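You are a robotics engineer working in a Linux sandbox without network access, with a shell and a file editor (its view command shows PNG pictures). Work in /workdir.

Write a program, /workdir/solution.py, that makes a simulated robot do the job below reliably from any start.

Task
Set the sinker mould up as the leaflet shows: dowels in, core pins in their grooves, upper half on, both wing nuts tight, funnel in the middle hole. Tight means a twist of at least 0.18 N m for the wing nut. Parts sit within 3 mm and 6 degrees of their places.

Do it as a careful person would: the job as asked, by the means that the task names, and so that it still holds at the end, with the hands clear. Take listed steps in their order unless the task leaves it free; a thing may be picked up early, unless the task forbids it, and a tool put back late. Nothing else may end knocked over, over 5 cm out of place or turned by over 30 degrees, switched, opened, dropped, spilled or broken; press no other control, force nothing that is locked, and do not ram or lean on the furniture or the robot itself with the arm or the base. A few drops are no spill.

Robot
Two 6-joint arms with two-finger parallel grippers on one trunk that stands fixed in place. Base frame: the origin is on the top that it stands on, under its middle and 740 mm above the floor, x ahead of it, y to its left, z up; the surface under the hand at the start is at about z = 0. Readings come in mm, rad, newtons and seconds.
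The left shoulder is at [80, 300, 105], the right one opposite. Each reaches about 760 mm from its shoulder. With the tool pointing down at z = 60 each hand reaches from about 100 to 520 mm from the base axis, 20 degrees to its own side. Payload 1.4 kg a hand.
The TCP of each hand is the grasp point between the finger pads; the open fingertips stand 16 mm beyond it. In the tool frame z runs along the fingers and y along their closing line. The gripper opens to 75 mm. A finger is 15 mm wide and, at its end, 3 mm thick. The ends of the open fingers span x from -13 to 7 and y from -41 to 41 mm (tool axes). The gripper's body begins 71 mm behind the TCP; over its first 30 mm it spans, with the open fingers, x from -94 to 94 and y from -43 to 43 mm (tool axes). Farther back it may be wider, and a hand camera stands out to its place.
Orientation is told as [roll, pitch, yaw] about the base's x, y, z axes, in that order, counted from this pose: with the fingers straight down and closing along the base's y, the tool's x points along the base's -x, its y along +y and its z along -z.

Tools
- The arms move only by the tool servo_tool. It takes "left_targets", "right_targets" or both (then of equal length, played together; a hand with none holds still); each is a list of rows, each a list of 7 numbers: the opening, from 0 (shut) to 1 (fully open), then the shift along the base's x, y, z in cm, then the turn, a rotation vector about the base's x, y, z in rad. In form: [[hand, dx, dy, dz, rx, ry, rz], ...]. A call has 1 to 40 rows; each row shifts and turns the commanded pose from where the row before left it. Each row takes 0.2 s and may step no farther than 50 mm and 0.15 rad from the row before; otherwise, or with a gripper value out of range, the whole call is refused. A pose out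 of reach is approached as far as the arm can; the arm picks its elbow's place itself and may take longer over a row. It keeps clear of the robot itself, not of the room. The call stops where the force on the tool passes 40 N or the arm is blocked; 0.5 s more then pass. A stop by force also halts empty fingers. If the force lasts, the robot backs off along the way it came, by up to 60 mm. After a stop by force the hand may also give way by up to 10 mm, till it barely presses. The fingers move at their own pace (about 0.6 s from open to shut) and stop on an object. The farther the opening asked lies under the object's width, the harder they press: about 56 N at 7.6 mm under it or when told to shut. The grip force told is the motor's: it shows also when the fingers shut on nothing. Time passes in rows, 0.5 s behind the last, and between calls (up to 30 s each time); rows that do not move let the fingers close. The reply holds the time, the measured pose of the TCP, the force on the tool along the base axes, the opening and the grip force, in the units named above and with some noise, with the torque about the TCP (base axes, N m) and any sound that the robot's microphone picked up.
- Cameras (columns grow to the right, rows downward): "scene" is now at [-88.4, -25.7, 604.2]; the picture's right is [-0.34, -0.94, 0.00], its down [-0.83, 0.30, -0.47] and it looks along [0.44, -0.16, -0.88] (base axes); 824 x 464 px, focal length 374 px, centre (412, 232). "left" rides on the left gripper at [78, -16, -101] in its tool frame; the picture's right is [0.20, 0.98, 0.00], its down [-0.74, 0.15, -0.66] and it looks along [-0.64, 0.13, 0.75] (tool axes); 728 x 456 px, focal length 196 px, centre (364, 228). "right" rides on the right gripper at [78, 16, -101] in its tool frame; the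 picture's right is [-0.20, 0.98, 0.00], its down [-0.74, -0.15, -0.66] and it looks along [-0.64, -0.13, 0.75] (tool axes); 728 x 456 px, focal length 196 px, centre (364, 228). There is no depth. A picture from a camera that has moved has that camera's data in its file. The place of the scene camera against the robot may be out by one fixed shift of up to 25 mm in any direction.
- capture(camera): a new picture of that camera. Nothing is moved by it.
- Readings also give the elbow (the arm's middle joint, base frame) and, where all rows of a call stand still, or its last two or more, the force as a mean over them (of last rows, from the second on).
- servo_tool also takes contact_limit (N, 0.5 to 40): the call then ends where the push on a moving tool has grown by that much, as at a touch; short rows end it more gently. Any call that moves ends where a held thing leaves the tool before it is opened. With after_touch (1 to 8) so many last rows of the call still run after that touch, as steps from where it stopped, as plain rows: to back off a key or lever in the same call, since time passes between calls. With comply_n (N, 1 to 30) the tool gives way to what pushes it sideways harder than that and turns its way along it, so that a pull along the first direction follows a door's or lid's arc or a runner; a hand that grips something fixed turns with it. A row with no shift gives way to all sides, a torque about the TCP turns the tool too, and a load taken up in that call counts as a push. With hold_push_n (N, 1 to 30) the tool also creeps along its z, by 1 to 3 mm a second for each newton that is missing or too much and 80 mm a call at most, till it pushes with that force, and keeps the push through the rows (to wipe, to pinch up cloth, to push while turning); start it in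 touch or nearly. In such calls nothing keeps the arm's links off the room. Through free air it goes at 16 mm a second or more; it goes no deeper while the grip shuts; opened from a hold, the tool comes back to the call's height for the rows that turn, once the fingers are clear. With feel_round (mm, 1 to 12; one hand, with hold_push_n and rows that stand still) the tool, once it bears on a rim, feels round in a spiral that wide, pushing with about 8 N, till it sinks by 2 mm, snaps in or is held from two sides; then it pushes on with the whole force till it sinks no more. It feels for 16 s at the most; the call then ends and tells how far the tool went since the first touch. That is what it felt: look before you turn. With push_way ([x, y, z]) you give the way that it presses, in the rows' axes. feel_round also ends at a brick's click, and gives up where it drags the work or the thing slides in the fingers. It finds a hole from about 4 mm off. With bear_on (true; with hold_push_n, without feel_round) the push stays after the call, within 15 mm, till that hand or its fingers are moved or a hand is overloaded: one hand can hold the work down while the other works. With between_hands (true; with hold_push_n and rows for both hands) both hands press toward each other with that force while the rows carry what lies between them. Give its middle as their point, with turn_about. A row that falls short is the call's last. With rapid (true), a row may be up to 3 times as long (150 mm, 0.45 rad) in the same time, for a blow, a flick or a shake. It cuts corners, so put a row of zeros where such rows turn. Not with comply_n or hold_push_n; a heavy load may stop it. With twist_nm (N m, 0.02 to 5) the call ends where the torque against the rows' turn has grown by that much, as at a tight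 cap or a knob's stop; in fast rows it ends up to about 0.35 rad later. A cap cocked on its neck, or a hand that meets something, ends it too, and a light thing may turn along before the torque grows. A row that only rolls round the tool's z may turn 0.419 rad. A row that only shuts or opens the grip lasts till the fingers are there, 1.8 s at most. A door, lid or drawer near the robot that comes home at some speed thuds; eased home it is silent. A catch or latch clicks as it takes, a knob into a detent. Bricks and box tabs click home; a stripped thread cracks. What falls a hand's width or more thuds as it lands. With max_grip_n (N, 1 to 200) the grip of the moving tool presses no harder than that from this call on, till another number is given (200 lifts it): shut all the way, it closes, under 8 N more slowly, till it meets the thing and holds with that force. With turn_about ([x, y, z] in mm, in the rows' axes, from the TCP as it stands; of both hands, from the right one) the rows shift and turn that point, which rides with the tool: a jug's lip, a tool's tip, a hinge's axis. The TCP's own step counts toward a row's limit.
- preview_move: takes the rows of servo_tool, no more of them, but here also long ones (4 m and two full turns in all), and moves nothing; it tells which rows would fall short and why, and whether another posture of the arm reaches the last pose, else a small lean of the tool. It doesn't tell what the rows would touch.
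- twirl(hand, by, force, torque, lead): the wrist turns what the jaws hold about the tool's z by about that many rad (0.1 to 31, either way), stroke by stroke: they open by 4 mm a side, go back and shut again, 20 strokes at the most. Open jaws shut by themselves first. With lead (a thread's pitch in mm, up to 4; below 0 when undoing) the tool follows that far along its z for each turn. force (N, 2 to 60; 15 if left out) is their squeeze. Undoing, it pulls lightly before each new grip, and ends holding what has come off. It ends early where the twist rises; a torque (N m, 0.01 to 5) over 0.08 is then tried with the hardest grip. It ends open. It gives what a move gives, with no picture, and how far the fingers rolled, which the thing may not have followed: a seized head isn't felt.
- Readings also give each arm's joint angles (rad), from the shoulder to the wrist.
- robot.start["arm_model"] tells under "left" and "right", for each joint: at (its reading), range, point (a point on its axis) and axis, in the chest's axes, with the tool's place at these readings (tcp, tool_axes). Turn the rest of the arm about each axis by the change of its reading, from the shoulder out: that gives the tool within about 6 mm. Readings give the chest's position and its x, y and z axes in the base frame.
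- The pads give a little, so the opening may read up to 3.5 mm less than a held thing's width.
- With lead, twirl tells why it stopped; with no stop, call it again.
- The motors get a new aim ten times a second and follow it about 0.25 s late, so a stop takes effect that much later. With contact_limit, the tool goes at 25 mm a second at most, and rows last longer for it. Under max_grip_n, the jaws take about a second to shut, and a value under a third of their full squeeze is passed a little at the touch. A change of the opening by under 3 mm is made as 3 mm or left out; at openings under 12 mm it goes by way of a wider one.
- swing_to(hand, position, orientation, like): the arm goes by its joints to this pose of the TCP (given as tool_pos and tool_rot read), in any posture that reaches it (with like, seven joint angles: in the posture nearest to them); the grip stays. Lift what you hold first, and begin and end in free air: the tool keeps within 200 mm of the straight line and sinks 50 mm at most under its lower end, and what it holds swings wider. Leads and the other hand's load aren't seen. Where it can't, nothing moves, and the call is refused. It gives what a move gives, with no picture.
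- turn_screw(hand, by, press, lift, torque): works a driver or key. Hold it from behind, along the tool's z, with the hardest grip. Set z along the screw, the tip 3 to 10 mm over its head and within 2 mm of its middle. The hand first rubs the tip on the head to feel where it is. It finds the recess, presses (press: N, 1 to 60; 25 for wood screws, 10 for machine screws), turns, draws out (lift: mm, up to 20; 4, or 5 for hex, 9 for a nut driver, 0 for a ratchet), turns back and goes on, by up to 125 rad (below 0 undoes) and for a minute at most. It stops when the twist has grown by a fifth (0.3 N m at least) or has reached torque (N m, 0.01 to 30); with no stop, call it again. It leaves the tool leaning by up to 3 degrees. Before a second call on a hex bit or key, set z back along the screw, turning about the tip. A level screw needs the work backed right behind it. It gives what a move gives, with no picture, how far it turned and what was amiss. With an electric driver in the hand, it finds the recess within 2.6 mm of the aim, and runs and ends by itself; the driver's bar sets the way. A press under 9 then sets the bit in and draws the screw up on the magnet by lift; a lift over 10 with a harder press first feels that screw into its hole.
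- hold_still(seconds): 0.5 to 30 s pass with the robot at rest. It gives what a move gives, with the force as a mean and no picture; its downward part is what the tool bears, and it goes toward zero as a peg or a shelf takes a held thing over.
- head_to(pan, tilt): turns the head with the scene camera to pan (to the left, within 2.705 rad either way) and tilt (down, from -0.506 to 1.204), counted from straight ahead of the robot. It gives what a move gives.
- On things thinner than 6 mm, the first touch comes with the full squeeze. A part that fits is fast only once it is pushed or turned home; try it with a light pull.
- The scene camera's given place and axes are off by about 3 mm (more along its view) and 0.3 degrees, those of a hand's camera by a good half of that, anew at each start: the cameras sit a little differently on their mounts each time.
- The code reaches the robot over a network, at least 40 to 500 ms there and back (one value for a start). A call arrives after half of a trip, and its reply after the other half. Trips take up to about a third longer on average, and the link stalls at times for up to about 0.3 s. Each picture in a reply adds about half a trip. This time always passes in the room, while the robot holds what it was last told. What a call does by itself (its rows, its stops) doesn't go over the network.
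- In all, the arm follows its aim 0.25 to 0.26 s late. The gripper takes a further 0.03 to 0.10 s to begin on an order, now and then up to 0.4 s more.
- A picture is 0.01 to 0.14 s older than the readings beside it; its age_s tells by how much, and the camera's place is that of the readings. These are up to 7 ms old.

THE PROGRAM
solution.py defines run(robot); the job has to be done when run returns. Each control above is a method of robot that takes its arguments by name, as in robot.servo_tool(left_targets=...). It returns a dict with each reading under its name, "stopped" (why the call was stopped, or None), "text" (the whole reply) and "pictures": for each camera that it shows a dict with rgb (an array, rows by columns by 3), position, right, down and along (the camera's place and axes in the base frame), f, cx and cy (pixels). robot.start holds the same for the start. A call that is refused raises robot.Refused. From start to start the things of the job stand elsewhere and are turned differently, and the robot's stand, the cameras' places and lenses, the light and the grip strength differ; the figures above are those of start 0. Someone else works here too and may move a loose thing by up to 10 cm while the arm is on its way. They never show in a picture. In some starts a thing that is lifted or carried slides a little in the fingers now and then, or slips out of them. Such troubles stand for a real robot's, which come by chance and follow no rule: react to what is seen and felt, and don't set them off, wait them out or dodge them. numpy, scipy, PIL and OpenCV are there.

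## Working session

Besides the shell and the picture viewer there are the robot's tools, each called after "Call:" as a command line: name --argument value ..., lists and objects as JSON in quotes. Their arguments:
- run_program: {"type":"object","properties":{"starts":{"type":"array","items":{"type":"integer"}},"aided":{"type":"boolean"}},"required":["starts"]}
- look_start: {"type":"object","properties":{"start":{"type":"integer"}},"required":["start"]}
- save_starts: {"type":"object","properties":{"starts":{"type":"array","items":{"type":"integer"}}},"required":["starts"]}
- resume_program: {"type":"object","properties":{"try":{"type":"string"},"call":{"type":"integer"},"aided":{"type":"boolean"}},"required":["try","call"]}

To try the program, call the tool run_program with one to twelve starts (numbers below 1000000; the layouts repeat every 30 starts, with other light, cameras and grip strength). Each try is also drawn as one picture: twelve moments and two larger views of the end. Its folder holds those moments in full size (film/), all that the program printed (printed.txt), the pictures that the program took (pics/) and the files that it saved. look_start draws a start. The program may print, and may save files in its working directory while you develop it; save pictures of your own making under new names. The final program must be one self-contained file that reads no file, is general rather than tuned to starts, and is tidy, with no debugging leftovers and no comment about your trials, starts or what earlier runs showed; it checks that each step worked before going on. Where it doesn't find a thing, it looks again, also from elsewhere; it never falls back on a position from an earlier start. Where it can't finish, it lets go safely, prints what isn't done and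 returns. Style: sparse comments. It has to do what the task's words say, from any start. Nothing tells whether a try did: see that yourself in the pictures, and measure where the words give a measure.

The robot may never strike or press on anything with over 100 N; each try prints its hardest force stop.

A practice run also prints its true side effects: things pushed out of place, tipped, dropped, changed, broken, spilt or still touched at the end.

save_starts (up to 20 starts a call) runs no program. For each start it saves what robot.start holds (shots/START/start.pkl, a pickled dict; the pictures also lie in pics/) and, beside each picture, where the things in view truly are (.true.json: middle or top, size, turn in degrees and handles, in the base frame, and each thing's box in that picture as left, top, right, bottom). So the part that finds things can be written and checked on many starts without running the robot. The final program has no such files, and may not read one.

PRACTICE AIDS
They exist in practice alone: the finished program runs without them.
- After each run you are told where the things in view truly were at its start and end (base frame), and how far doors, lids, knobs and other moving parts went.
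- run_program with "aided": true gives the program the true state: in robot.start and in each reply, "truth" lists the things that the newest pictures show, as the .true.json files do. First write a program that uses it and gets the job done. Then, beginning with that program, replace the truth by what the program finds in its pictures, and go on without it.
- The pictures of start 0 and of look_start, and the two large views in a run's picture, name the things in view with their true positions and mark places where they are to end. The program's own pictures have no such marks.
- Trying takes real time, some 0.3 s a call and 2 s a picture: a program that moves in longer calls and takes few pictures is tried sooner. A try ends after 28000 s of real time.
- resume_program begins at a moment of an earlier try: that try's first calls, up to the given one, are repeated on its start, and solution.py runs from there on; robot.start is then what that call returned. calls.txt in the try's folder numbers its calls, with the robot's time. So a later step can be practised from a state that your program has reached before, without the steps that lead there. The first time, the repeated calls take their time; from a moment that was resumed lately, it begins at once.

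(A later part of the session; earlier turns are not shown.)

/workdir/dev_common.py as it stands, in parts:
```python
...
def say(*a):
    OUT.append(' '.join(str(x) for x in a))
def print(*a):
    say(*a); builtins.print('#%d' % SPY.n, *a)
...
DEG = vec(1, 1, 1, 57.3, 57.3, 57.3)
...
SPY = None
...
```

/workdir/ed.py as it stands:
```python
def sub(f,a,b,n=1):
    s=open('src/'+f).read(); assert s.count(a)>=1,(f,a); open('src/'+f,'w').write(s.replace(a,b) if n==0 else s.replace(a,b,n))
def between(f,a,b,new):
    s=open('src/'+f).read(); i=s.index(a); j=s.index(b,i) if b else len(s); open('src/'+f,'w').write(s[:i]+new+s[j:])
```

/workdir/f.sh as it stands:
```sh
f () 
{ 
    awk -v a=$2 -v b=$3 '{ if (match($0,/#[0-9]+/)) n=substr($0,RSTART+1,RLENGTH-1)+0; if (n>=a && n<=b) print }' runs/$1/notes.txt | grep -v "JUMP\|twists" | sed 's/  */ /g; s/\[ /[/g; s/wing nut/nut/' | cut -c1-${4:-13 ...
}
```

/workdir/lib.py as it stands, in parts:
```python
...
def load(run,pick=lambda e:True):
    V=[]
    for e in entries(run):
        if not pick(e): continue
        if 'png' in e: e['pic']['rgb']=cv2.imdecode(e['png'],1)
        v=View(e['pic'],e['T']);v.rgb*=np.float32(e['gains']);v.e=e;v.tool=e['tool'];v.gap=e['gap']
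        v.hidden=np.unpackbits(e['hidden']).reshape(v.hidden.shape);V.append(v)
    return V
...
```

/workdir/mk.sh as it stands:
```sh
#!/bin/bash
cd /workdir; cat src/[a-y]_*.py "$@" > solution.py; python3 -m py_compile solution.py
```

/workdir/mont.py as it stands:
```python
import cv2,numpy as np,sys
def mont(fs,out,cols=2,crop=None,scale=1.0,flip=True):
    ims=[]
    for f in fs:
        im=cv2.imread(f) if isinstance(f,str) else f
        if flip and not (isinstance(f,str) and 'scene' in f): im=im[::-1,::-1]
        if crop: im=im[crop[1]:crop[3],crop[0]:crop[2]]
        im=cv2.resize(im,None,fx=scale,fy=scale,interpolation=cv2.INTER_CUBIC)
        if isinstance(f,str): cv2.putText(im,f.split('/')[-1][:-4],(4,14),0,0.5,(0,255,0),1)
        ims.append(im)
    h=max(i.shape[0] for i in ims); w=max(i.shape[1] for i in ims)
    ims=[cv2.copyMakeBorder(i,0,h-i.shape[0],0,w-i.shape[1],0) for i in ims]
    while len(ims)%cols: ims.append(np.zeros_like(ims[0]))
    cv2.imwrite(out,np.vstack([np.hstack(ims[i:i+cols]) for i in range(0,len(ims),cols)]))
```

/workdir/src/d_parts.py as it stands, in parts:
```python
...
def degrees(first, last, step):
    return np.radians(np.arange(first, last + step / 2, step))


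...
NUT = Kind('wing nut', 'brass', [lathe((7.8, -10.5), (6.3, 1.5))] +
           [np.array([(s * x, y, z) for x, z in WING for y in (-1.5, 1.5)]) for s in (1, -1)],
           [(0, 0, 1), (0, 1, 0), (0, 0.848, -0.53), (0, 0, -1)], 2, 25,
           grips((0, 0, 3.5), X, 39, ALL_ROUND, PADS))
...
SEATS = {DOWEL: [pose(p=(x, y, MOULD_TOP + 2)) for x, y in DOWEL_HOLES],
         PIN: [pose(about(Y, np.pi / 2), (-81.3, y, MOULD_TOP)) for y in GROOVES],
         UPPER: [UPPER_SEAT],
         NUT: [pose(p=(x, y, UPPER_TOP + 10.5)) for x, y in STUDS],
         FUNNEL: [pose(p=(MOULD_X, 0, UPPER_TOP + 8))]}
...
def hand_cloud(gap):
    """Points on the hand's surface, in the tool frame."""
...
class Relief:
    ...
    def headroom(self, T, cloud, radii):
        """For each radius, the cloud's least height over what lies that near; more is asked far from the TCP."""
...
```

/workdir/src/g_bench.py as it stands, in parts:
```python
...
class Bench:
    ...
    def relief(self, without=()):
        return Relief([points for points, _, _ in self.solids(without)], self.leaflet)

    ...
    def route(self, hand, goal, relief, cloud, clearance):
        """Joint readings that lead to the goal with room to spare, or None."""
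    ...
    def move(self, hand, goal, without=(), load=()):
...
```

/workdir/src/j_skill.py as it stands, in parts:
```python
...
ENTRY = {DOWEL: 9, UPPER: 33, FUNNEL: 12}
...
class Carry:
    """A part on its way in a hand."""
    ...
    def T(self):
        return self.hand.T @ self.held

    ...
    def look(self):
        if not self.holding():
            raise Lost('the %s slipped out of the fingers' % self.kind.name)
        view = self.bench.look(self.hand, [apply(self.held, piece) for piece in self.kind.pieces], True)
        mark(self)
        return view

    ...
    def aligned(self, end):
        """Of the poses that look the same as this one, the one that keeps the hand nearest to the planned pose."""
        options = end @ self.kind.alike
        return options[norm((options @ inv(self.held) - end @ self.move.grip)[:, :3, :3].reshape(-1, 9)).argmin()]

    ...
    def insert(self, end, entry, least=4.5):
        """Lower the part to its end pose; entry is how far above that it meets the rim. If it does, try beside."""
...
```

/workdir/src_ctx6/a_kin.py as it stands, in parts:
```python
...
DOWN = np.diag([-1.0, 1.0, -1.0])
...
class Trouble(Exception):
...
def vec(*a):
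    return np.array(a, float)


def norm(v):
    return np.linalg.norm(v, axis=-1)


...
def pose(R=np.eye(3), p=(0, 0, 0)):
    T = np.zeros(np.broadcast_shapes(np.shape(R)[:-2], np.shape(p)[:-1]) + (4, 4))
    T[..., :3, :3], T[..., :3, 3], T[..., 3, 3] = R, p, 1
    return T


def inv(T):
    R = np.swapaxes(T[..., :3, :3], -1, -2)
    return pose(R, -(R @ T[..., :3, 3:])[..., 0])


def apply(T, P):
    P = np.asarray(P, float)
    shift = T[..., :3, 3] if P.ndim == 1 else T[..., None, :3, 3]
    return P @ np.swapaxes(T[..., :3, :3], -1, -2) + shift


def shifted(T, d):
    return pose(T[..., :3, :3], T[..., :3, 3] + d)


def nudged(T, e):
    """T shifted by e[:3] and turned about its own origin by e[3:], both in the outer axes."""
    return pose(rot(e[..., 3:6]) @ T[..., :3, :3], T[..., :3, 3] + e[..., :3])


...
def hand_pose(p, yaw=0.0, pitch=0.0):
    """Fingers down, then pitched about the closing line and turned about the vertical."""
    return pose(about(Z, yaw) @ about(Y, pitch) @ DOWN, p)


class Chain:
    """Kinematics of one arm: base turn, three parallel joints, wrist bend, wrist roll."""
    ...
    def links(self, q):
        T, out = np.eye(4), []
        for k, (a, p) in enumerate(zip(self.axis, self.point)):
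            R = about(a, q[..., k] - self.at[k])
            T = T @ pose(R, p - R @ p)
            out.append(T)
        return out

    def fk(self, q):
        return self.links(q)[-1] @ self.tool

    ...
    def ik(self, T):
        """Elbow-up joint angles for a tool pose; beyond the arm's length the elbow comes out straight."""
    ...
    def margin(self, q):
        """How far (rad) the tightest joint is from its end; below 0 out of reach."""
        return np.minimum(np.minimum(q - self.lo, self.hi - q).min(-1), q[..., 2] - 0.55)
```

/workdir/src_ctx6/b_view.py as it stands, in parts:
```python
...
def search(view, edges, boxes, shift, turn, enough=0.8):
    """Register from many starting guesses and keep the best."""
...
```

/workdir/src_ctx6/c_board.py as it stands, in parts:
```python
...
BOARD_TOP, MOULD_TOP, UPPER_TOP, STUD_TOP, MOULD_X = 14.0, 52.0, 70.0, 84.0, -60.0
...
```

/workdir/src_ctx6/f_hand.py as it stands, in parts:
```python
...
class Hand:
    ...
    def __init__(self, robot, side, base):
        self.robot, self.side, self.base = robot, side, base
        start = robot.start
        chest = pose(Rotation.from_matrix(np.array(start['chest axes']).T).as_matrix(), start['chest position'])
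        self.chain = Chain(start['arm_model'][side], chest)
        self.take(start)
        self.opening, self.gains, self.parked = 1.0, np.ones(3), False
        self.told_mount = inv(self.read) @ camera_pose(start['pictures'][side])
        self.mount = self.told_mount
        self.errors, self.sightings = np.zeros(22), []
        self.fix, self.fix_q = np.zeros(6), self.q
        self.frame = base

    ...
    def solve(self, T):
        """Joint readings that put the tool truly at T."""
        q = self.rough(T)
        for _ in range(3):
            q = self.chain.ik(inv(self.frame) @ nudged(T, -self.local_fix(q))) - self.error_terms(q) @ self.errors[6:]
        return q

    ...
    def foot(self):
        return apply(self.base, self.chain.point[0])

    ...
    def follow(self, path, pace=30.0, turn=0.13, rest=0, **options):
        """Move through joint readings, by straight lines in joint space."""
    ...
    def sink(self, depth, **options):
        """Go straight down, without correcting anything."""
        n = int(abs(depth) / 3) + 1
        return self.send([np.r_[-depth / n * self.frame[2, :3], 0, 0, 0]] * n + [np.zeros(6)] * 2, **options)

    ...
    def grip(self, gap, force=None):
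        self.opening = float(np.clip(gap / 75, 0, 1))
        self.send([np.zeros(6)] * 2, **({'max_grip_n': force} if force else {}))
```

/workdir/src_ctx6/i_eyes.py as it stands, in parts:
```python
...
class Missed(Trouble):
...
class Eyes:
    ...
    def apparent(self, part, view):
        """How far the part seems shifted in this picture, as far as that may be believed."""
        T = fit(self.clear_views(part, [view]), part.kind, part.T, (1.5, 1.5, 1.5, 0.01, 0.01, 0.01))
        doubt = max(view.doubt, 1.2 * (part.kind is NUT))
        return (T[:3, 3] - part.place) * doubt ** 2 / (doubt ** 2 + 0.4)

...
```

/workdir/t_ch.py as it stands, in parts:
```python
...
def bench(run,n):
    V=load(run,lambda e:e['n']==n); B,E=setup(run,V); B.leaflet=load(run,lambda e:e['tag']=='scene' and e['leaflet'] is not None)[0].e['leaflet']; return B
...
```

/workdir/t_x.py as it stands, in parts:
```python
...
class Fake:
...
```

```bash
cd /workdir && python3 - <<'EOF'
import sys; sys.path.insert(0, '/workdir')
from ed import *
between('j_skill.py', "            room = relief.headroom(shifted(hand.T, -shift)", "        return shifted(flat, shift)", """            room = relief.headroom(shifted(hand.T, -shift)[None], hand_cloud(hand.gap), [0])[0, 0]
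            lower = np.clip(room, 0, 4.5) * low
            if lower:
                hand.sink(lower + 1.5)
            shift = self.eyes.apparent(part, bench.look(hand))
            miss = apply(inv(shifted(target, shift - lower / 2 * Z)), hand.T[:3, 3])
            say('#%d' % SPY.n, 'at grip %.1f' % room, 'miss', miss.round(1), 'shift', shift.round(1), 'roll %.0f' % np.degrees(np.arcsin(part.T[2, 0])))
            if abs(miss[1]) < (1.1 if low else 2) and norm(miss) < 3.5 or norm(miss) > 12:
                break
        if norm(miss) > 6 or low and abs(miss[1]) > 2.8:
            raise Missed('the hand does not get to the %s' % self.kind.name)
""")
EOF
cat > dev_sab.py <<'EOF'

RNG, DONE = None, set()
def rng():
    global RNG
    if RNG is None: RNG = np.random.default_rng(int(SPY.start['pictures']['scene']['rgb'].sum()))
    return RNG
DROP = {'dowel': 0.5, 'core pin': 0.3, 'upper half': 0.3, 'funnel': 0.6, 'wing nut': 0}
SLIDE = {'dowel': 0.3, 'core pin': 0.15, 'upper half': 0.4, 'funnel': 0.3, 'wing nut': 0.3}
_put = Carry.put
def put(self):
    name, hand = self.kind.name, self.hand
    if self.move.station.final and ('drop', name) not in DONE and rng().random() < DROP[name]:
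        DONE.add(('drop', name))
        cloud = np.vstack([hand_cloud(hand.gap), apply(self.held, self.kind.cloud)])
        goal = hand.solve(shifted(self.aligned(self.move.end), (ENTRY.get(self.kind, 0) + 16) * Z) @ inv(self.held))
        path = [hand.q] + self.bench.route(hand, goal, self.bench.relief(), cloud, 14)
        q = np.vstack([np.linspace(a, b, int(np.abs(b - a).max() / 0.1) + 2)[1:] for a, b in zip(path, path[1:])])
        hand.follow(list(q[:max(1, int(len(q) * rng().uniform(0.1, 0.9)))]))
        hand.grip(min(hand.gap + 14, 75)); hand.grip(0)
        print('SABOTAGE drop', name, self.T[:3, 3].round())
        raise Trouble('dropped')
    if self.move.station.final and ('slide', name) not in DONE and rng().random() < SLIDE[name]:
        DONE.add(('slide', name))
        e = np.r_[rng().choice([-1, 1]) * rng().uniform(3, 7), 0, rng().uniform(-2, 2), 0, rng().normal(0, 0.02 if name == 'upper half' else 0.08), 0]
        self.held = nudged(self.held, e)
        print('SABOTAGE slide', name, (e * DEG).round(1))
    _put(self)
Carry.put = put
CAP = 2200
EOF
./mk.sh dev_common.py dev_sab.py
```

```text
(no output)
```

Call:
run_program --starts '[44,46,49,53,54,56,57]' --aided true

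```text
start 44: the program ran to its end; ended at 1408 s after 937 calls; force stops 0; side effects: none; picture: runs/031_start44/film.png
truly, at the start (base frame, mm): core pin middle [267.0, 210.0, 28.0], turned -90.0 degrees; core pin middle [267.0, 160.0, 28.0], turned -90.0 degrees; core pin middle [382.0, 210.0, 28.0], turned -90.0 degrees; core pin middle [382.0, 160.0, 28.0], turned -90.0 degrees; steel dowel middle [429.0, -292.0, 14.0], turned 120.0 degrees; steel dowel middle [364.0, -213.0, 28.0], turned 123.0 degrees; upper mould half middle [405.0, 0.0, 30.0], turned -90.0 degrees; pouring funnel middle [355.0, -302.0, 19.0], turned 64.0 degrees; wing nut middle [465.0, 43.0, 22.0], turned 53.0 degrees; wing nut middle [251.0, -260.0, 22.0], turned 91.0 degrees; casting board middle [340.0, 0.0, 14.0], turned -90.0 degrees; sinker mould middle [266.0, 0.0, 49.0], turned -90.0 degrees; mould leaflet middle [613.0, 24.0, 133.0], turned -91.0 degrees
truly, at the end (base frame, mm): core pin middle [259.0, 17.0, 52.0], turned -90.0 degrees; core pin middle [259.0, -49.0, 52.0], turned -90.0 degrees; core pin middle [257.0, 50.0, 52.0], turned -89.0 degrees; core pin middle [258.0, -16.0, 52.0], turned -90.0 degrees; steel dowel middle [264.0, 68.0, 54.0], turned 60.0 degrees; upper mould half middle [280.0, 1.0, 61.0], turned -90.0 degrees; pouring funnel middle [279.0, 0.0, 78.0], turned -30.0 degrees; wing nut middle [280.0, 85.0, 81.0], turned -64.0 degrees; wing nut middle [280.0, -85.0, 81.0], turned -68.0 degrees
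#66 SABOTAGE drop dowel [  25. -213.   79.]
#66 Setback: dropped.
#258 Setback: no free way for the left hand.
#289 SABOTAGE slide core pin [-4.8  0.   1.5  0.  -0.2  0. ]
#322 SABOTAGE drop core pin [-83.  49.  70.]
#322 Setback: dropped.
#657 Setback: the left hand was stopped: stopped in row 24 (left hand): the held thing left the tool; the commanded pose is now the measured one.
#891 SABOTAGE drop funnel [  14. -300.   57.]
#891 Setback: dropped.
#937 The mould is set up.

start 46: the program ran to its end; ended at 1925 s after 1162 calls; force stops 0; side effects: none; picture: runs/031_start46/film.png
truly, at the start (base frame, mm): core pin middle [267.0, 210.0, 28.0], turned -90.0 degrees; core pin middle [267.0, 160.0, 28.0], turned -90.0 degrees; core pin middle [382.0, 210.0, 28.0], turned -90.0 degrees; core pin middle [382.0, 160.0, 28.0], turned -90.0 degrees; steel dowel middle [467.0, -212.0, 28.0], turned -19.0 degrees; steel dowel middle [170.0, -204.0, 14.0], turned 160.0 degrees; upper mould half middle [405.0, 0.0, 30.0], turned -90.0 degrees; pouring funnel middle [268.0, -295.0, 19.0], turned -71.0 degrees; wing nut middle [464.0, -129.0, 22.0], turned -47.0 degrees; wing nut middle [176.0, -123.0, 8.0], turned -77.0 degrees; mould leaflet middle [609.0, -57.0, 133.0], turned -89.0 degrees; casting board middle [340.0, 0.0, 14.0], turned -90.0 degrees; sinker mould middle [266.0, 0.0, 49.0], turned -90.0 degrees
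truly, at the end (base frame, mm): core pin middle [258.0, 16.0, 52.0], turned 90.0 degrees; core pin middle [258.0, -49.0, 52.0], turned -90.0 degrees; core pin middle [258.0, 50.0, 52.0], turned -91.0 degrees; core pin middle [258.0, -17.0, 52.0], turned -90.0 degrees; steel dowel middle [264.0, 68.0, 54.0], turned 38.0 degrees; upper mould half middle [279.0, -1.0, 61.0], turned -90.0 degrees; pouring funnel middle [280.0, 0.0, 78.0], turned -59.0 degrees; wing nut middle [280.0, 85.0, 81.0], turned -55.0 degrees; wing nut middle [280.0, -85.0, 81.0], turned 28.0 degrees
#114 SABOTAGE slide dowel [ 6.9  0.  -0.6  0.   8.   0. ]
#257 Setback: the dowel does not go in.
#354 SABOTAGE slide core pin [-6.6  0.  -1.8  0.  -5.6  0. ]
#426 SABOTAGE drop core pin [-72. 211. 106.]
#426 Setback: dropped.
#560 Setback: the hand does not get to the wing nut.
#788 Setback: the wing nut is not where it was.
#804 Setback: the fingers closed to 25 mm on the wing nut.
#819 Setback: the fingers closed to 0 mm on the wing nut.
#834 Setback: the fingers closed to 0 mm on the wing nut.
#1083 SABOTAGE drop funnel [ -67. -294.   80.]
#1083 Setback: dropped.
#1162 The mould is set up.

start 49: the program ran to its end; ended at 2220 s after 1528 calls; force stops 0; side effects: none; picture: runs/031_start49/film.png
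truly, at the start (base frame, mm): core pin middle [267.0, 210.0, 28.0], turned -90.0 degrees; core pin middle [267.0, 160.0, 28.0], turned -90.0 degrees; core pin middle [382.0, 210.0, 28.0], turned -90.0 degrees; core pin middle [382.0, 160.0, 28.0], turned -90.0 degrees; steel dowel middle [164.0, -214.0, 14.0], turned -46.0 degrees; steel dowel middle [308.0, -148.0, 28.0], turned -16.0 degrees; upper mould half middle [405.0, 0.0, 30.0], turned -90.0 degrees; pouring funnel middle [359.0, -176.0, 33.0], turned 12.0 degrees; wing nut middle [404.0, -281.0, 9.0], turned -136.0 degrees; wing nut middle [475.0, -233.0, 22.0], turned -28.0 degrees; mould leaflet middle [629.0, 68.0, 133.0], turned -90.0 degrees; casting board middle [340.0, 0.0, 14.0], turned -90.0 degrees; sinker mould middle [266.0, 0.0, 49.0], turned -90.0 degrees
truly, at the end (base frame, mm): core pin middle [258.0, 17.0, 52.0], turned -91.0 degrees; core pin middle [258.0, -50.0, 52.0], turned -90.0 degrees; core pin middle [259.0, 50.0, 52.0], turned -90.0 degrees; core pin middle [258.0, -16.0, 52.0], turned -90.0 degrees; upper mould half middle [280.0, 0.0, 77.0], turned -90.0 degrees; pouring funnel middle [359.0, -176.0, 33.0], turned 12.0 degrees; wing nut middle [404.0, -282.0, 9.0], turned -137.0 degrees; wing nut middle [473.0, -232.0, 22.0], turned -28.0 degrees
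#95 SABOTAGE drop dowel [-19. -66. 130.]
#95 Setback: dropped.
#125 Setback: the dowel was not where it had been.
#170 SABOTAGE slide dowel [ 6.9  0.  -0.8  0.   6.3  0. ]
#296 Setback: the dowel does not go in.
#358 SABOTAGE drop core pin [-71. 159.  88.]
#358 Setback: dropped.
#405 SABOTAGE slide core pin [ 5.8  0.  -1.6  0.  -2.4  0. ]
#596 SABOTAGE drop upper half [-20. -10. 123.]
#596 Setback: dropped.
#649 Setback: the upper half was not where it had been.
#723 SABOTAGE slide upper half [ 5.3  0.  -1.3  0.  -1.2  0. ]
#1524 Cannot go on: the upper half does not stay in its place.
#1528 Not done: upper half, wing nut, wing nut, funnel.

start 53: the program ran to its end; ended at 1610 s after 950 calls; force stops 0; side effects: none; picture: runs/031_start53/film.png
truly, at the start (base frame, mm): core pin middle [267.0, 210.0, 28.0], turned -90.0 degrees; core pin middle [267.0, 160.0, 28.0], turned -90.0 degrees; core pin middle [382.0, 210.0, 28.0], turned -90.0 degrees; core pin middle [382.0, 160.0, 28.0], turned -90.0 degrees; steel dowel middle [210.0, -177.0, 28.0], turned -174.0 degrees; steel dowel middle [408.0, -279.0, 14.0], turned 94.0 degrees; upper mould half middle [405.0, 0.0, 30.0], turned -90.0 degrees; pouring funnel middle [168.0, -198.0, 19.0], turned 81.0 degrees; wing nut middle [367.0, -219.0, 22.0], turned -94.0 degrees; wing nut middle [268.0, -290.0, 8.0], turned 120.0 degrees; casting board middle [340.0, 0.0, 14.0], turned -90.0 degrees; sinker mould middle [266.0, 0.0, 49.0], turned -90.0 degrees; mould leaflet middle [612.0, -3.0, 133.0], turned -90.0 degrees
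truly, at the end (base frame, mm): core pin middle [258.0, 17.0, 52.0], turned -90.0 degrees; core pin middle [257.0, -49.0, 52.0], turned -89.0 degrees; core pin middle [258.0, 50.0, 52.0], turned -89.0 degrees; core pin middle [257.0, -16.0, 52.0], turned -90.0 degrees; steel dowel middle [264.0, 68.0, 54.0], turned -164.0 degrees; upper mould half middle [279.0, 1.0, 61.0], turned -90.0 degrees; pouring funnel middle [279.0, 1.0, 78.0], turned 34.0 degrees; wing nut middle [280.0, -85.0, 81.0], turned -155.0 degrees; wing nut middle [280.0, 85.0, 81.0], turned -67.0 degrees
#97 SABOTAGE drop dowel [  41. -113.  101.]
#97 Setback: dropped.
#106 Setback: the dowel is not where it was.
#193 SABOTAGE drop core pin [-83. -50. 103.]
#193 Setback: dropped.
#279 SABOTAGE slide core pin [4.4 0.  0.3 0.  3.  0. ]
#776 SABOTAGE drop funnel [-149. -170.  139.]
#776 Setback: dropped.
#794 SABOTAGE slide funnel [-4.8  0.  -0.9  0.  -4.5  0. ]
#950 The mould is set up.

start 54: the program ran to its end; ended at 1752 s after 1011 calls; force stops 0; side effects: none; picture: runs/031_start54/film.png
truly, at the start (base frame, mm): core pin middle [267.0, 210.0, 28.0], turned -90.0 degrees; core pin middle [267.0, 160.0, 28.0], turned -90.0 degrees; core pin middle [382.0, 210.0, 28.0], turned -90.0 degrees; core pin middle [382.0, 160.0, 28.0], turned -90.0 degrees; steel dowel middle [183.0, -224.0, 14.0], turned -148.0 degrees; steel dowel middle [256.0, -308.0, 14.0], turned -114.0 degrees; upper mould half middle [405.0, 0.0, 30.0], turned -90.0 degrees; pouring funnel middle [343.0, -217.0, 33.0], turned -34.0 degrees; wing nut middle [476.0, -161.0, 22.0], turned -42.0 degrees; wing nut middle [409.0, -293.0, 8.0], turned -90.0 degrees; casting board middle [340.0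, 0.0, 14.0], turned -90.0 degrees; sinker mould middle [266.0, 0.0, 49.0], turned -90.0 degrees; mould leaflet middle [620.0, 0.0, 133.0], turned -90.0 degrees
truly, at the end (base frame, mm): core pin middle [257.0, 17.0, 52.0], turned -90.0 degrees; core pin middle [258.0, -49.0, 52.0], turned -90.0 degrees; core pin middle [258.0, 49.0, 52.0], turned -90.0 degrees; core pin middle [259.0, -16.0, 52.0], turned -90.0 degrees; steel dowel middle [264.0, 68.0, 54.0], turned -152.0 degrees; upper mould half middle [279.0, 0.0, 61.0], turned -90.0 degrees; pouring funnel middle [280.0, 0.0, 78.0], turned -150.0 degrees; wing nut middle [280.0, -85.0, 81.0], turned -155.0 degrees; wing nut middle [280.0, 85.0, 81.0], turned -64.0 degrees
#70 SABOTAGE drop dowel [-38. -27. 208.]
#70 Setback: dropped.
#91 Setback: the dowel was not where it had been.
#395 Setback: the right hand was stopped: stopped in row 8 (right hand): the held thing left the tool; the commanded pose is now the measured one.
#421 Setback: the right hand was stopped: stopped in row 15 (right hand): the held thing left the tool; the commanded pose is now the measured one.
#462 Setback: the hand does not get to the wing nut.
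#911 SABOTAGE drop funnel [-14. -89. 153.]
#911 Setback: dropped.
#932 Setback: the funnel was not where it had been.
#1011 The mould is set up.

start 56: the program ran to its end; ended at 866 s after 632 calls; force stops 0; side effects: none; picture: runs/031_start56/film.png
truly, at the start (base frame, mm): core pin middle [267.0, 310.0, 28.0], turned -90.0 degrees; core pin middle [267.0, 260.0, 28.0], turned -90.0 degrees; core pin middle [382.0, 310.0, 28.0], turned -90.0 degrees; core pin middle [382.0, 260.0, 28.0], turned -90.0 degrees; steel dowel middle [413.0, -148.0, 28.0], turned -156.0 degrees; steel dowel middle [464.0, -144.0, 28.0], turned -3.0 degrees; upper mould half middle [405.0, 100.0, 30.0], turned -90.0 degrees; pouring funnel middle [201.0, -81.0, 33.0], turned -74.0 degrees; wing nut middle [193.0, -145.0, 22.0], turned 20.0 degrees; wing nut middle [358.0, -204.0, 8.0], turned 90.0 degrees; casting board middle [340.0, 100.0, 14.0], turned -90.0 degrees; sinker mould middle [266.0, 100.0, 49.0], turned -90.0 degrees; mould leaflet middle [618.0, 57.0, 133.0], turned -93.0 degrees
truly, at the end (base frame, mm): core pin middle [258.0, 116.0, 52.0], turned -91.0 degrees; core pin middle [258.0, 51.0, 52.0], turned -91.0 degrees; core pin middle [258.0, 149.0, 52.0], turned -90.0 degrees; core pin middle [259.0, 83.0, 52.0], turned -90.0 degrees; upper mould half middle [279.0, 100.0, 61.0], turned -90.0 degrees; pouring funnel middle [201.0, -81.0, 33.0], turned -74.0 degrees; wing nut middle [392.0, -145.0, 25.0], turned 14.0 degrees; wing nut middle [358.0, -204.0, 8.0], turned 90.0 degrees; sinker mould middle [266.0, 100.0, 49.0], turned -90.0 degrees
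#66 SABOTAGE drop dowel [  74. -248.   73.]
#66 Setback: dropped.
#147 Setback: the dowel is not where it was.
#213 SABOTAGE slide core pin [ 5.8  0.   0.4  0.  -3.4  0. ]
#469 Setback: no grip reaches the wing nut.
#477 Setback: no grip reaches the wing nut.
#485 Setback: no grip reaches the wing nut.
#628 Setback: a wing nut cannot be found.
#628 Cannot go on: a wing nut cannot be found.
#632 Not done: wing nut, wing nut, funnel.

start 57: the program ran to its end; ended at 1722 s after 1126 calls; force stops 0; side effects: none; picture: runs/031_start57/film.png
truly, at the start (base frame, mm): core pin middle [267.0, 210.0, 28.0], turned -90.0 degrees; core pin middle [267.0, 160.0, 28.0], turned -90.0 degrees; core pin middle [382.0, 210.0, 28.0], turned -90.0 degrees; core pin middle [382.0, 160.0, 28.0], turned -90.0 degrees; steel dowel middle [194.0, -218.0, 28.0], turned -32.0 degrees; steel dowel middle [156.0, -117.0, 14.0], turned 76.0 degrees; upper mould half middle [405.0, 0.0, 30.0], turned -90.0 degrees; pouring funnel middle [469.0, -208.0, 33.0], turned -5.0 degrees; wing nut middle [383.0, -280.0, 8.0], turned -24.0 degrees; wing nut middle [482.0, -75.0, 22.0], turned -119.0 degrees; casting board middle [340.0, 0.0, 14.0], turned -90.0 degrees; sinker mould middle [266.0, 0.0, 49.0], turned -90.0 degrees; mould leaflet middle [616.0, -4.0, 133.0], turned -90.0 degrees
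truly, at the end (base frame, mm): core pin middle [259.0, 17.0, 52.0], turned -90.0 degrees; core pin middle [258.0, -50.0, 52.0], turned 90.0 degrees; core pin middle [259.0, 50.0, 52.0], turned -90.0 degrees; core pin middle [258.0, -16.0, 52.0], turned -90.0 degrees; steel dowel middle [264.0, 68.0, 54.0], turned -84.0 degrees; upper mould half middle [279.0, 0.0, 61.0], turned -90.0 degrees; pouring funnel middle [280.0, 0.0, 78.0], turned -31.0 degrees; wing nut middle [280.0, 85.0, 81.0], turned -59.0 degrees; wing nut middle [280.0, -85.0, 81.0], turned -153.0 degrees
#63 SABOTAGE slide dowel [ 6.2  0.  -1.9  0.  -0.3  0. ]
#222 Setback: the dowel does not go in.
#285 SABOTAGE drop dowel [ -87. -124.  130.]
#285 Setback: dropped.
#302 Setback: the fingers closed to 0 mm on the dowel.
#319 Setback: the fingers closed to 0 mm on the dowel.
#358 Setback: the dowel is not where it was.
#452 SABOTAGE drop core pin [-62.   2. 116.]
#452 Setback: dropped.
#475 Setback: the core pin was not where it had been.
#597 SABOTAGE slide core pin [ 3.3  0.  -0.9  0.  -4.5  0. ]
#676 Setback: the wing nut is not where it was.
#1126 The mould is set up.
```

```bash
cd /workdir && cat dev_exp11.py; . ./f.sh; f 031_start44 250 262; f 031_start46 540 560;  f 031_start54 442 462; f 031_start49 640 660 | head -8; cat > t_a4.py <<'EOF'
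exec(open('t_x.py').read().split('if __name__')[0])
for n in (0,1,3,18,20,21):
    B=Bench(Fake(n)); o=[]
    for s in SEATS[NUT]:
        for h in B.hands:
            p=vec(*s[:2,3],STUD_TOP+10.5+10.5)
            yaws=np.arctan2(*(p-h.foot())[1::-1])+degrees(-180,180,5)
            m=[h.margin(hand_pose(p+z*Z,yaws)) for z in (0,12,34)]
            o.append('%s%+d: %s max %.2f'%(h.side[0],s[1,3],[int((k>0.06).sum()*5) for k in m],m[2].max()))
    print(n,-B.base[:2,3].round(),o)
EOF
python3 t_a4.py
```

```text
PROFILE = True
CAP = 800
def _run(robot):
    job = Job(robot); eyes, bench = job.eyes, job.bench
    eyes.survey()
    rng = np.random.default_rng(int(abs(bench.parts[-1].place[0]) * 1000))
    lean = np.degrees(np.arccos(-NUT.grips[:, 2, 2]))
    nut = max(bench.every(NUT), key=lambda p: -norm(p.place[:2] - (60, -240)))
    for trial in range(40):
        carry = None
        try:
            if not eyes.examine(nut):
                eyes.find_again(nut); nut = bench.parts[-1]
            relief = bench.relief([nut])
            stops = [(put, re) for put, re in stopovers(bench.hands, relief, NUT) if abs(put.rest[2, 2]) < .1 and put.rest[2, 3] < 50]
            mask = (lean > 50) & (lean < 62) & (np.sign(NUT.grips[:, 0, 2]) == rng.choice([-1, 1]))
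            ends = []
            for put, re in stops:
                if rng.random() < .5 and all(np.isfinite(station_costs(bench.hands[0], re, relief, (lean > 50) & (lean < 62))[0]).sum() > 1 for _ in [0]):
                    ends.append((re, rng.uniform(0, 1.5)))
            T = levelled(NUT, nut.T, relief)
            move = cheapest(bench.hands[:1], relief, Station(NUT, T, 20, grips=mask), ends, ()) if abs(T[2, 2]) < .01 else None
            test = move is not None
            TUNE.update(play=int(rng.choice([4, 9])), roll=rng.choice([0, .25]), fwd=rng.choice([-1, 1.5]), press=rng.choice([0.3, 2.5]))
            if not test:
                TUNE.update(play=6, roll=.2, fwd=0, press=1.5)
                move = cheapest(bench.hands[:1], relief, Station(NUT, T, 20), ends, ()) or cheapest(bench.hands, relief, Station(NUT, T, 20), [(p, rng.uniform(0, 1)) for p, _ in stops], ()) or fetch(bench.hands, relief, NUT, nut.T, [(p, 0) for p, _ in stops], ())
            say('PLAN', 'TEST' if test else 'wing nut', '%.1f' % move.cost, move.hand.side, move.width, show(move.start @ move.grip), '->', show(move.end @ move.grip), *TUNE.values())
            carry = Carry(eyes, nut, move)
            carry.take(); carry.put()
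        except Trouble as trouble:
            say('Setback', trouble)
            if carry: carry.give_up()
#254 at grip 20.6 miss [-0.7 -0. -1.2] shift [0.5 -0.1 -0.9] roll -89
#255 shut 36 l [0.1 -0.2 -0.5 -0.1 -0.2 0.1] F [1.1 -0.7 1. ] M [-0.02 -0.01 0.02] gap 32.7
#258 lifted core pin 0.00 [40.1 210.7 41.8] t90 | err [0.1 0.7 -0.2] t91 [1.05 24.42 20.52]
Setback: no free way for the left hand.
#261 brought core pin 0.00 [41.2 210.9 48.2] t89 | err [0.2 -0.1 0.2] t90
#541 refresh nut 0.80 [-163.9 -123.2 7.6] t90 | err [0.1 -0.2 -0.4] t90
#548 at grip 2.8 miss [-1.4 1.4 -2.4] shift [-0.1 0.3 -0.2] roll -0
#554 at grip 2.8 miss [-2.5 1.3 -1.9] shift [0.2 0.3 -0.1] roll -0
#560 at grip 3.4 miss [-3.1 3.2 -2. ] shift [0.5 0.4 -0.2] roll -0
Setback: the hand does not get to the nut.
#446 laid r [0.1 0.1 -0.1 0.1 -0.2 -0.2] F [-0.2 0.1 0.9] M [-0.03 0.01 -0.02] gap 11.7
#447 laid nut 0.00 [-209.4 -49.7 8. ] t90 | err [1.6 -0.7 -1. ] t90
#451 examine nut 0.82 [-209.8 -48.9 7.8] t92 | err [0.2 0.1 -0.2] t90
#453 examine nut 0.82 [-210.1 -49.2 7.8] t89 | err [-0.1 -0.2 -0.2] t90
PLAN nut 13.9 right 39 -214,-56,16 y60 p37 r0 -> 70,-247,35 y-89 p-42 r0 False
#455 refresh nut 0.63 [-210.2 -49. 7.7] t88 | err [-0.2 0. -0.3] t90
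#462 at grip 22.4 miss [-0.2 2.1 -28.5] shift [0.8 0.7 -0.4] roll -18
Setback: the hand does not get to the nut.
#647 examine upper half 0.73 [25.4 -7.8 30.1] t13 | err [-0.6 -1.8 1.1] t167
#649 examine upper half 0.72 [25.4 -6.2 29.5] t13 | err [-0.6 -0.2 0.5] t167
Setback: the upper half was not where it had been.
#651 examine upper half 0.74 [25.1 -6.3 29.8] t13 | err [-0.9 -0.3 0.8] t167
#653 examine upper half 0.76 [25.3 -6.5 29.6] t13 | err [-0.7 -0.5 0.6] t167
PLAN upper half 7.2 right 56 22,-7,44 y90 p7 r-12 -> -59,-1,74 y90 p7 r0 True
#656 refresh upper half 0.72 [25.4 -6.5 29.5] t13 | err [-0.6 -0.5 0.5] t167
0 [340.  -5.] ['r-85: [245, 245, 245] max 0.16', 'l-85: [20, 0, 0] max -0.05', 'r+85: [50, 0, 0] max -0.03', 'l+85: [245, 245, 245] max 0.16']
1 [303.  -5.] ['r-85: [245, 245, 245] max 0.16', 'l-85: [70, 30, 0] max -0.00', 'r+85: [95, 55, 0] max 0.02', 'l+85: [245, 245, 245] max 0.16']
3 [353.  53.] ['r-85: [245, 245, 140] max 0.13', 'l-85: [150, 100, 0] max 0.06', 'r+85: [0, 0, 0] max -0.31', 'l+85: [245, 245, 245] max 0.16']
18 [290. -41.] ['r-85: [245, 245, 245] max 0.16', 'l-85: [0, 0, 0] max -0.10', 'r+85: [245, 180, 60] max 0.09', 'l+85: [245, 245, 245] max 0.16']
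20 [345.  96.] ['r-85: [245, 180, 60] max 0.09', 'l-85: [245, 245, 110] max 0.12', 'r+85: [0, 0, 0] max -0.31', 'l+85: [245, 245, 245] max 0.16']
21 [ 346. -114.] ['r-85: [245, 245, 245] max 0.16', 'l-85: [0, 0, 0] max -0.31', 'r+85: [245, 245, 150] max 0.13', 'l+85: [180, 120, 20] max 0.07']
```

```bash
cd /workdir && grep -h "PLAN core\|Setback" runs/031_start44/notes.txt | cut -c1-120; . ./f.sh; f 031_start44 240 250; for r in runs/03[01]*; do echo -n "$(grep -c 'PLAN core' $r/notes.txt) "; done; cat > dev_exp12.py <<'EOF'

def run(robot):
    r = robot.hold_still(seconds=0.5)
    R = Rotation.from_euler('xyz', r['right_tool_rot']).as_matrix() @ DOWN
    print(r['right_tool_pos'], r['right_joint angles'])
    rows = [[0.65, *map(float, R[:, 2] * 0.8), 0, 0, 0]] * 3
    print(robot.preview_move(right_targets=rows)['text'][:400])
    r = robot.servo_tool(right_targets=rows)
    print(r['right_tool_pos'], r['right_joint angles'], r['right_contact_force'], r['text'][:300])
EOF
./mk.sh dev_exp12.py
```

```text
Setback: dropped.
PLAN core pin 7.6 left 14 -96,159,36 y0 p10 r0 -> -107,-49,60 y0 p10 r0 True
PLAN core pin 7.7 left 14 17,159,36 y2 p9 r0 -> -107,-16,60 y0 p10 r0 True
PLAN core pin 7.5 left 14 -97,208,38 y0 p10 r0 -> -107,16,60 y0 p10 r0 True
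PLAN core pin 10.8 left 36.0 15,210,48 y-90 p0 r0 -> -54,340,27 y-90 p0 r0 False
Setback: no free way for the left hand.
PLAN core pin 6.8 left 14 18,209,36 y0 p12 r9 -> -107,49,60 y0 p10 r0 True
PLAN core pin 5.9 left 14 -113,49,62 y0 p11 r0 -> -108,49,62 y0 p10 r0 True
Setback: dropped.
Setback: the left hand was stopped: stopped in row 24 (left hand): the held thing left the tool; the commanded pose is n
Setback: dropped.
#240 examine core pin 0.75 [-80.2 17.1 49. ] t91 | err [0.8 0.1 -3. ] t90
#242 examine core pin 0.75 [-81.3 16.8 51. ] t92 | err [-0.3 -0.2 -1. ] t90
#244 examine core pin 0.78 [36.7 207.2 23. ] t89 | err [-6.3 -2.8 -5. ] t90
#246 examine core pin 0.71 [40.4 210.2 28.4] t91 | err [-2.6 0.2 0.4] t90
PLAN core pin 10.8 left 36.0 15,210,48 y-90 p0 r0 -> -54,340,27 y-90 p0 r0 False
#248 refresh core pin 0.69 [41.6 210.3 28.2] t91 | err [-1.4 0.3 0.2] t90
4 5 4 4 4 4 5 6 6 7 4 4 5 5 
```

Call:
resume_program --try "031_start54" --call 455

```text
start 54: the program ran to its end; ended at 713 s after 3 calls; force stops 0; side effects: none; picture: runs/032_start54/film.png
truly, at the start (base frame, mm): core pin middle [267.0, 210.0, 28.0], turned -90.0 degrees; core pin middle [267.0, 160.0, 28.0], turned -90.0 degrees; core pin middle [382.0, 210.0, 28.0], turned -90.0 degrees; core pin middle [382.0, 160.0, 28.0], turned -90.0 degrees; steel dowel middle [183.0, -224.0, 14.0], turned -148.0 degrees; steel dowel middle [256.0, -308.0, 14.0], turned -114.0 degrees; upper mould half middle [405.0, 0.0, 30.0], turned -90.0 degrees; pouring funnel middle [343.0, -217.0, 33.0], turned -34.0 degrees; wing nut middle [476.0, -161.0, 22.0], turned -42.0 degrees; wing nut middle [409.0, -293.0, 8.0], turned -90.0 degrees; casting board middle [340.0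, 0.0, 14.0], turned -90.0 degrees; sinker mould middle [266.0, 0.0, 49.0], turned -90.0 degrees; mould leaflet middle [620.0, 0.0, 133.0], turned -90.0 degrees
truly, at the end (base frame, mm): core pin middle [257.0, 17.0, 52.0], turned -90.0 degrees; core pin middle [258.0, -49.0, 52.0], turned -90.0 degrees; core pin middle [258.0, 49.0, 52.0], turned -90.0 degrees; core pin middle [259.0, -17.0, 52.0], turned -90.0 degrees; upper mould half middle [279.0, 0.0, 61.0], turned -90.0 degrees; pouring funnel middle [343.0, -217.0, 33.0], turned -34.0 degrees; wing nut middle [130.0, -49.0, 8.0], turned 151.0 degrees; wing nut middle [409.0, -293.0, 8.0], turned -90.0 degrees; sinker mould middle [266.0, 0.0, 49.0], turned -90.0 degrees; casting board middle [340.0, 0.0, 14.0], turned -90.0 degrees
[125.6, -75.7, 41.7] [1.389, -0.504, 0.0, 2.608, 0.44, 1.766, 0.194]
right hand would fall short: row 2, 3 (row 2: the arm would meet the robot's body; short by 7.0 mm and 0.0 rad; no clear posture reaches the last pose from here; it does with the tool turned by [-0.087, -0.192, -0.157] rad about the base axes)
[126.6, -71.9, 35.8] [1.388, -0.48, 0.0, 2.623, 0.396, 1.766, 0.194] [-0.4, 0.0, 0.8] t: 713.3
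left_tool_pos: [211.9, 535.0, 159.3]
left_tool_rot: [-0.009, -0.297, 1.007]
left_contact_force: [0.7, 0.7, -0.9]
left_torque: [0.0, -0.01, 0.0]
left_finger_gap: 73.7
left_grip_force: 0.1
left_joint angles: [-1.002, -0.07, 0.0, 1.747, 1.168, 1.564, 0.005]
left_elbow: [61.0, 300.9, 368.0]
rig
```

```bash
cd /workdir && cat > t_a2.py <<'EOF'
exec(open('lib.py').read())
import re
D=pickle.load(open('runs/029_start17/prev.pkl','rb'))
st=pickle.load(open('shots/17/start.pkl','rb'))
chest = pose(Rotation.from_matrix(np.array(st['chest axes']).T).as_matrix(), st['chest position'])
C = Chain(st['arm_model']['right'], chest)
def seg(P,a,b): t=np.clip((P-a)@(b-a)/norm(b-a)**2,0,1); d=norm(P-a-t[:,None]*(b-a)); return d.min(),d.argmin()
H=hand_cloud(50)
def feat(q):
    T=C.fk(q); P=apply(T,H); L=C.links(q); a,b=apply(L[1],C.point[1]),apply(L[1],C.point[2])
    d1,i=seg(P,C.point[0]*(1,1,0),C.point[0]*(1,1,0)+105*Z); d2,j=seg(P,a,b)
    return d1,d2,H[i],P[i,2],norm(P[:,:2]).min()
for q in ([1.388,-0.48,2.623,0.396,1.766,0.194],):
    print(feat(vec(*q)))
print(feat(C.ik(hand_pose((141-8,-70-15,39),np.radians(63),np.radians(-37)))))
R=[]
for p,yaw,pitch,q,text in D:
    m=re.search(r'short: row ([\d, ]+)',text); bad=bool(m and '15' in m.group(1).replace(' ','').split(','))
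    R.append((bad,*feat(q),pitch,q))
for r in sorted([r for r in R if r[0] and r[1]>55],key=lambda r:r[1]): print('bad',round(r[1]),round(r[2]),r[3].round(),round(r[4]),r[6],r[7])
print([ (round(r[1]),round(r[4])) for r in sorted([r for r in R if not r[0] and 55<r[1]<100 and r[3][0]>60],key=lambda r:r[1])])
EOF
python3 t_a2.py
```

```text
(np.float64(87.69531884291075), np.float64(72.896611084869), array([  95.,  -29., -120.]), np.float64(78.65928812253992), np.float64(82.83865320001304))
(np.float64(76.43406546961276), np.float64(63.091824407717546), array([  95.,  -29., -120.]), np.float64(77.66588105332633), np.float64(101.10244130097466))
bad 55 43 [ 95.  29. -97.] 115 0 [-0.31 -0.28  2.5   0.92  1.57 -0.46]
bad 56 43 [ -1.  56. -62.] 80 0 [ 0.46 -0.58  2.66  1.06  1.57 -1.22]
bad 56 41 [ 12.  56. -62.] 92 45 [ 0.58  0.11  2.52  1.19  2.01 -0.48]
bad 56 40 [ 12.  56. -62.] 92 45 [ 2.17  0.13  2.49  1.21  1.96 -0.43]
bad 58 59 [  95.  -29. -120.] 58 -45 [ 1.47 -0.79  2.79  0.42  1.92  0.37]
bad 59 44 [ 12. -57. -80.] 105 45 [-0.65  0.02  2.6   1.13  1.03  0.64]
bad 59 40 [  7. -42. -34.] 124 0 [-1.05 -0.61  2.39  1.37  1.57  0.85]
bad 59 44 [ -44.   57. -105.] 87 30 [ 1.43 -0.41  2.78  0.9   2.08 -1.3 ]
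bad 60 43 [ 7. 29.  9.] 39 45 [-0.15  0.2   2.42  1.25  1.89 -0.34]
bad 62 38 [ -0.  45. -41.] 119 45 [ 1.14 -0.07  2.44  1.44  2.02 -0.5 ]
bad 65 46 [-68. -56. -62.] 110 30 [-1.45 -0.53  2.53  1.28  1.07  1.28]
bad 65 47 [ 12. -56. -62.] 102 0 [-0.09 -0.5   2.54  1.1   1.57  1.02]
bad 67 56 [  95.   29. -120.] 74 -30 [-0.44 -0.63  2.71  0.68  1.21 -0.72]
bad 67 54 [-44.  57. -80.] 65 45 [ 1.85 -0.16  2.72  0.97  2.28 -1.02]
bad 68 49 [-54.  56. -62.] 80 0 [ 0.61 -0.55  2.65  1.04  1.57 -1.68]
bad 69 56 [-41. -56. -62.] 51 30 [-1.17 -0.26  2.7   0.94  1.1   1.07]
bad 73 53 [ 12. -57. -80.] 98 0 [ 1.04 -0.4   2.58  0.97  1.57  0.72]
bad 73 57 [-54.  56. -62.] 152 0 [ 1.19 -0.65  2.4   1.39  1.57 -1.7 ]
bad 73 56 [ 12.  56. -62.] 102 0 [ 1.61 -0.49  2.53  1.1   1.57 -1.15]
bad 78 62 [ 12. -56. -62.] 92 45 [-1.4   0.15  2.46  1.17  1.08  0.56]
bad 78 45 [  7. -25.  14.] 35 45 [0.82 0.35 2.22 1.35 1.52 0.05]
bad 80 61 [ 12. -56. -62.] 78 30 [0.63 0.06 2.45 1.09 1.31 0.49]
bad 81 49 [ 7. 28. 14.] 9 30 [ 1.37  0.11  2.39  1.12  1.78 -0.38]
bad 81 63 [-44. -57. -80.] 109 -30 [ 1.25 -0.4   2.58  1.1   2.08  1.86]
bad 84 47 [ 95.  29. -97.] 150 30 [ 1.1   0.16  2.35  1.13  1.75 -0.32]
bad 84 65 [-44. -57. -80.] 109 -30 [ 1.72 -0.33  2.55  1.14  2.06  2.  ]
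bad 108 90 [-14.  56. -62.] 79 -30 [ 1.12 -0.31  2.52  1.01  1.05 -1.74]
[(55, 108), (61, 115), (61, 115), (62, 115), (64, 96), (64, 115), (66, 137), (68, 113), (68, 96), (68, 115), (70, 149), (70, 115), (73, 149), (74, 96), (76, 137), (82, 96), (82, 187), (85, 115), (88, 115), (91, 115), (91, 58), (92, 187), (92, 108), (92, 115), (93, 146), (94, 115), (96, 187), (97, 74), (98, 149)]
```

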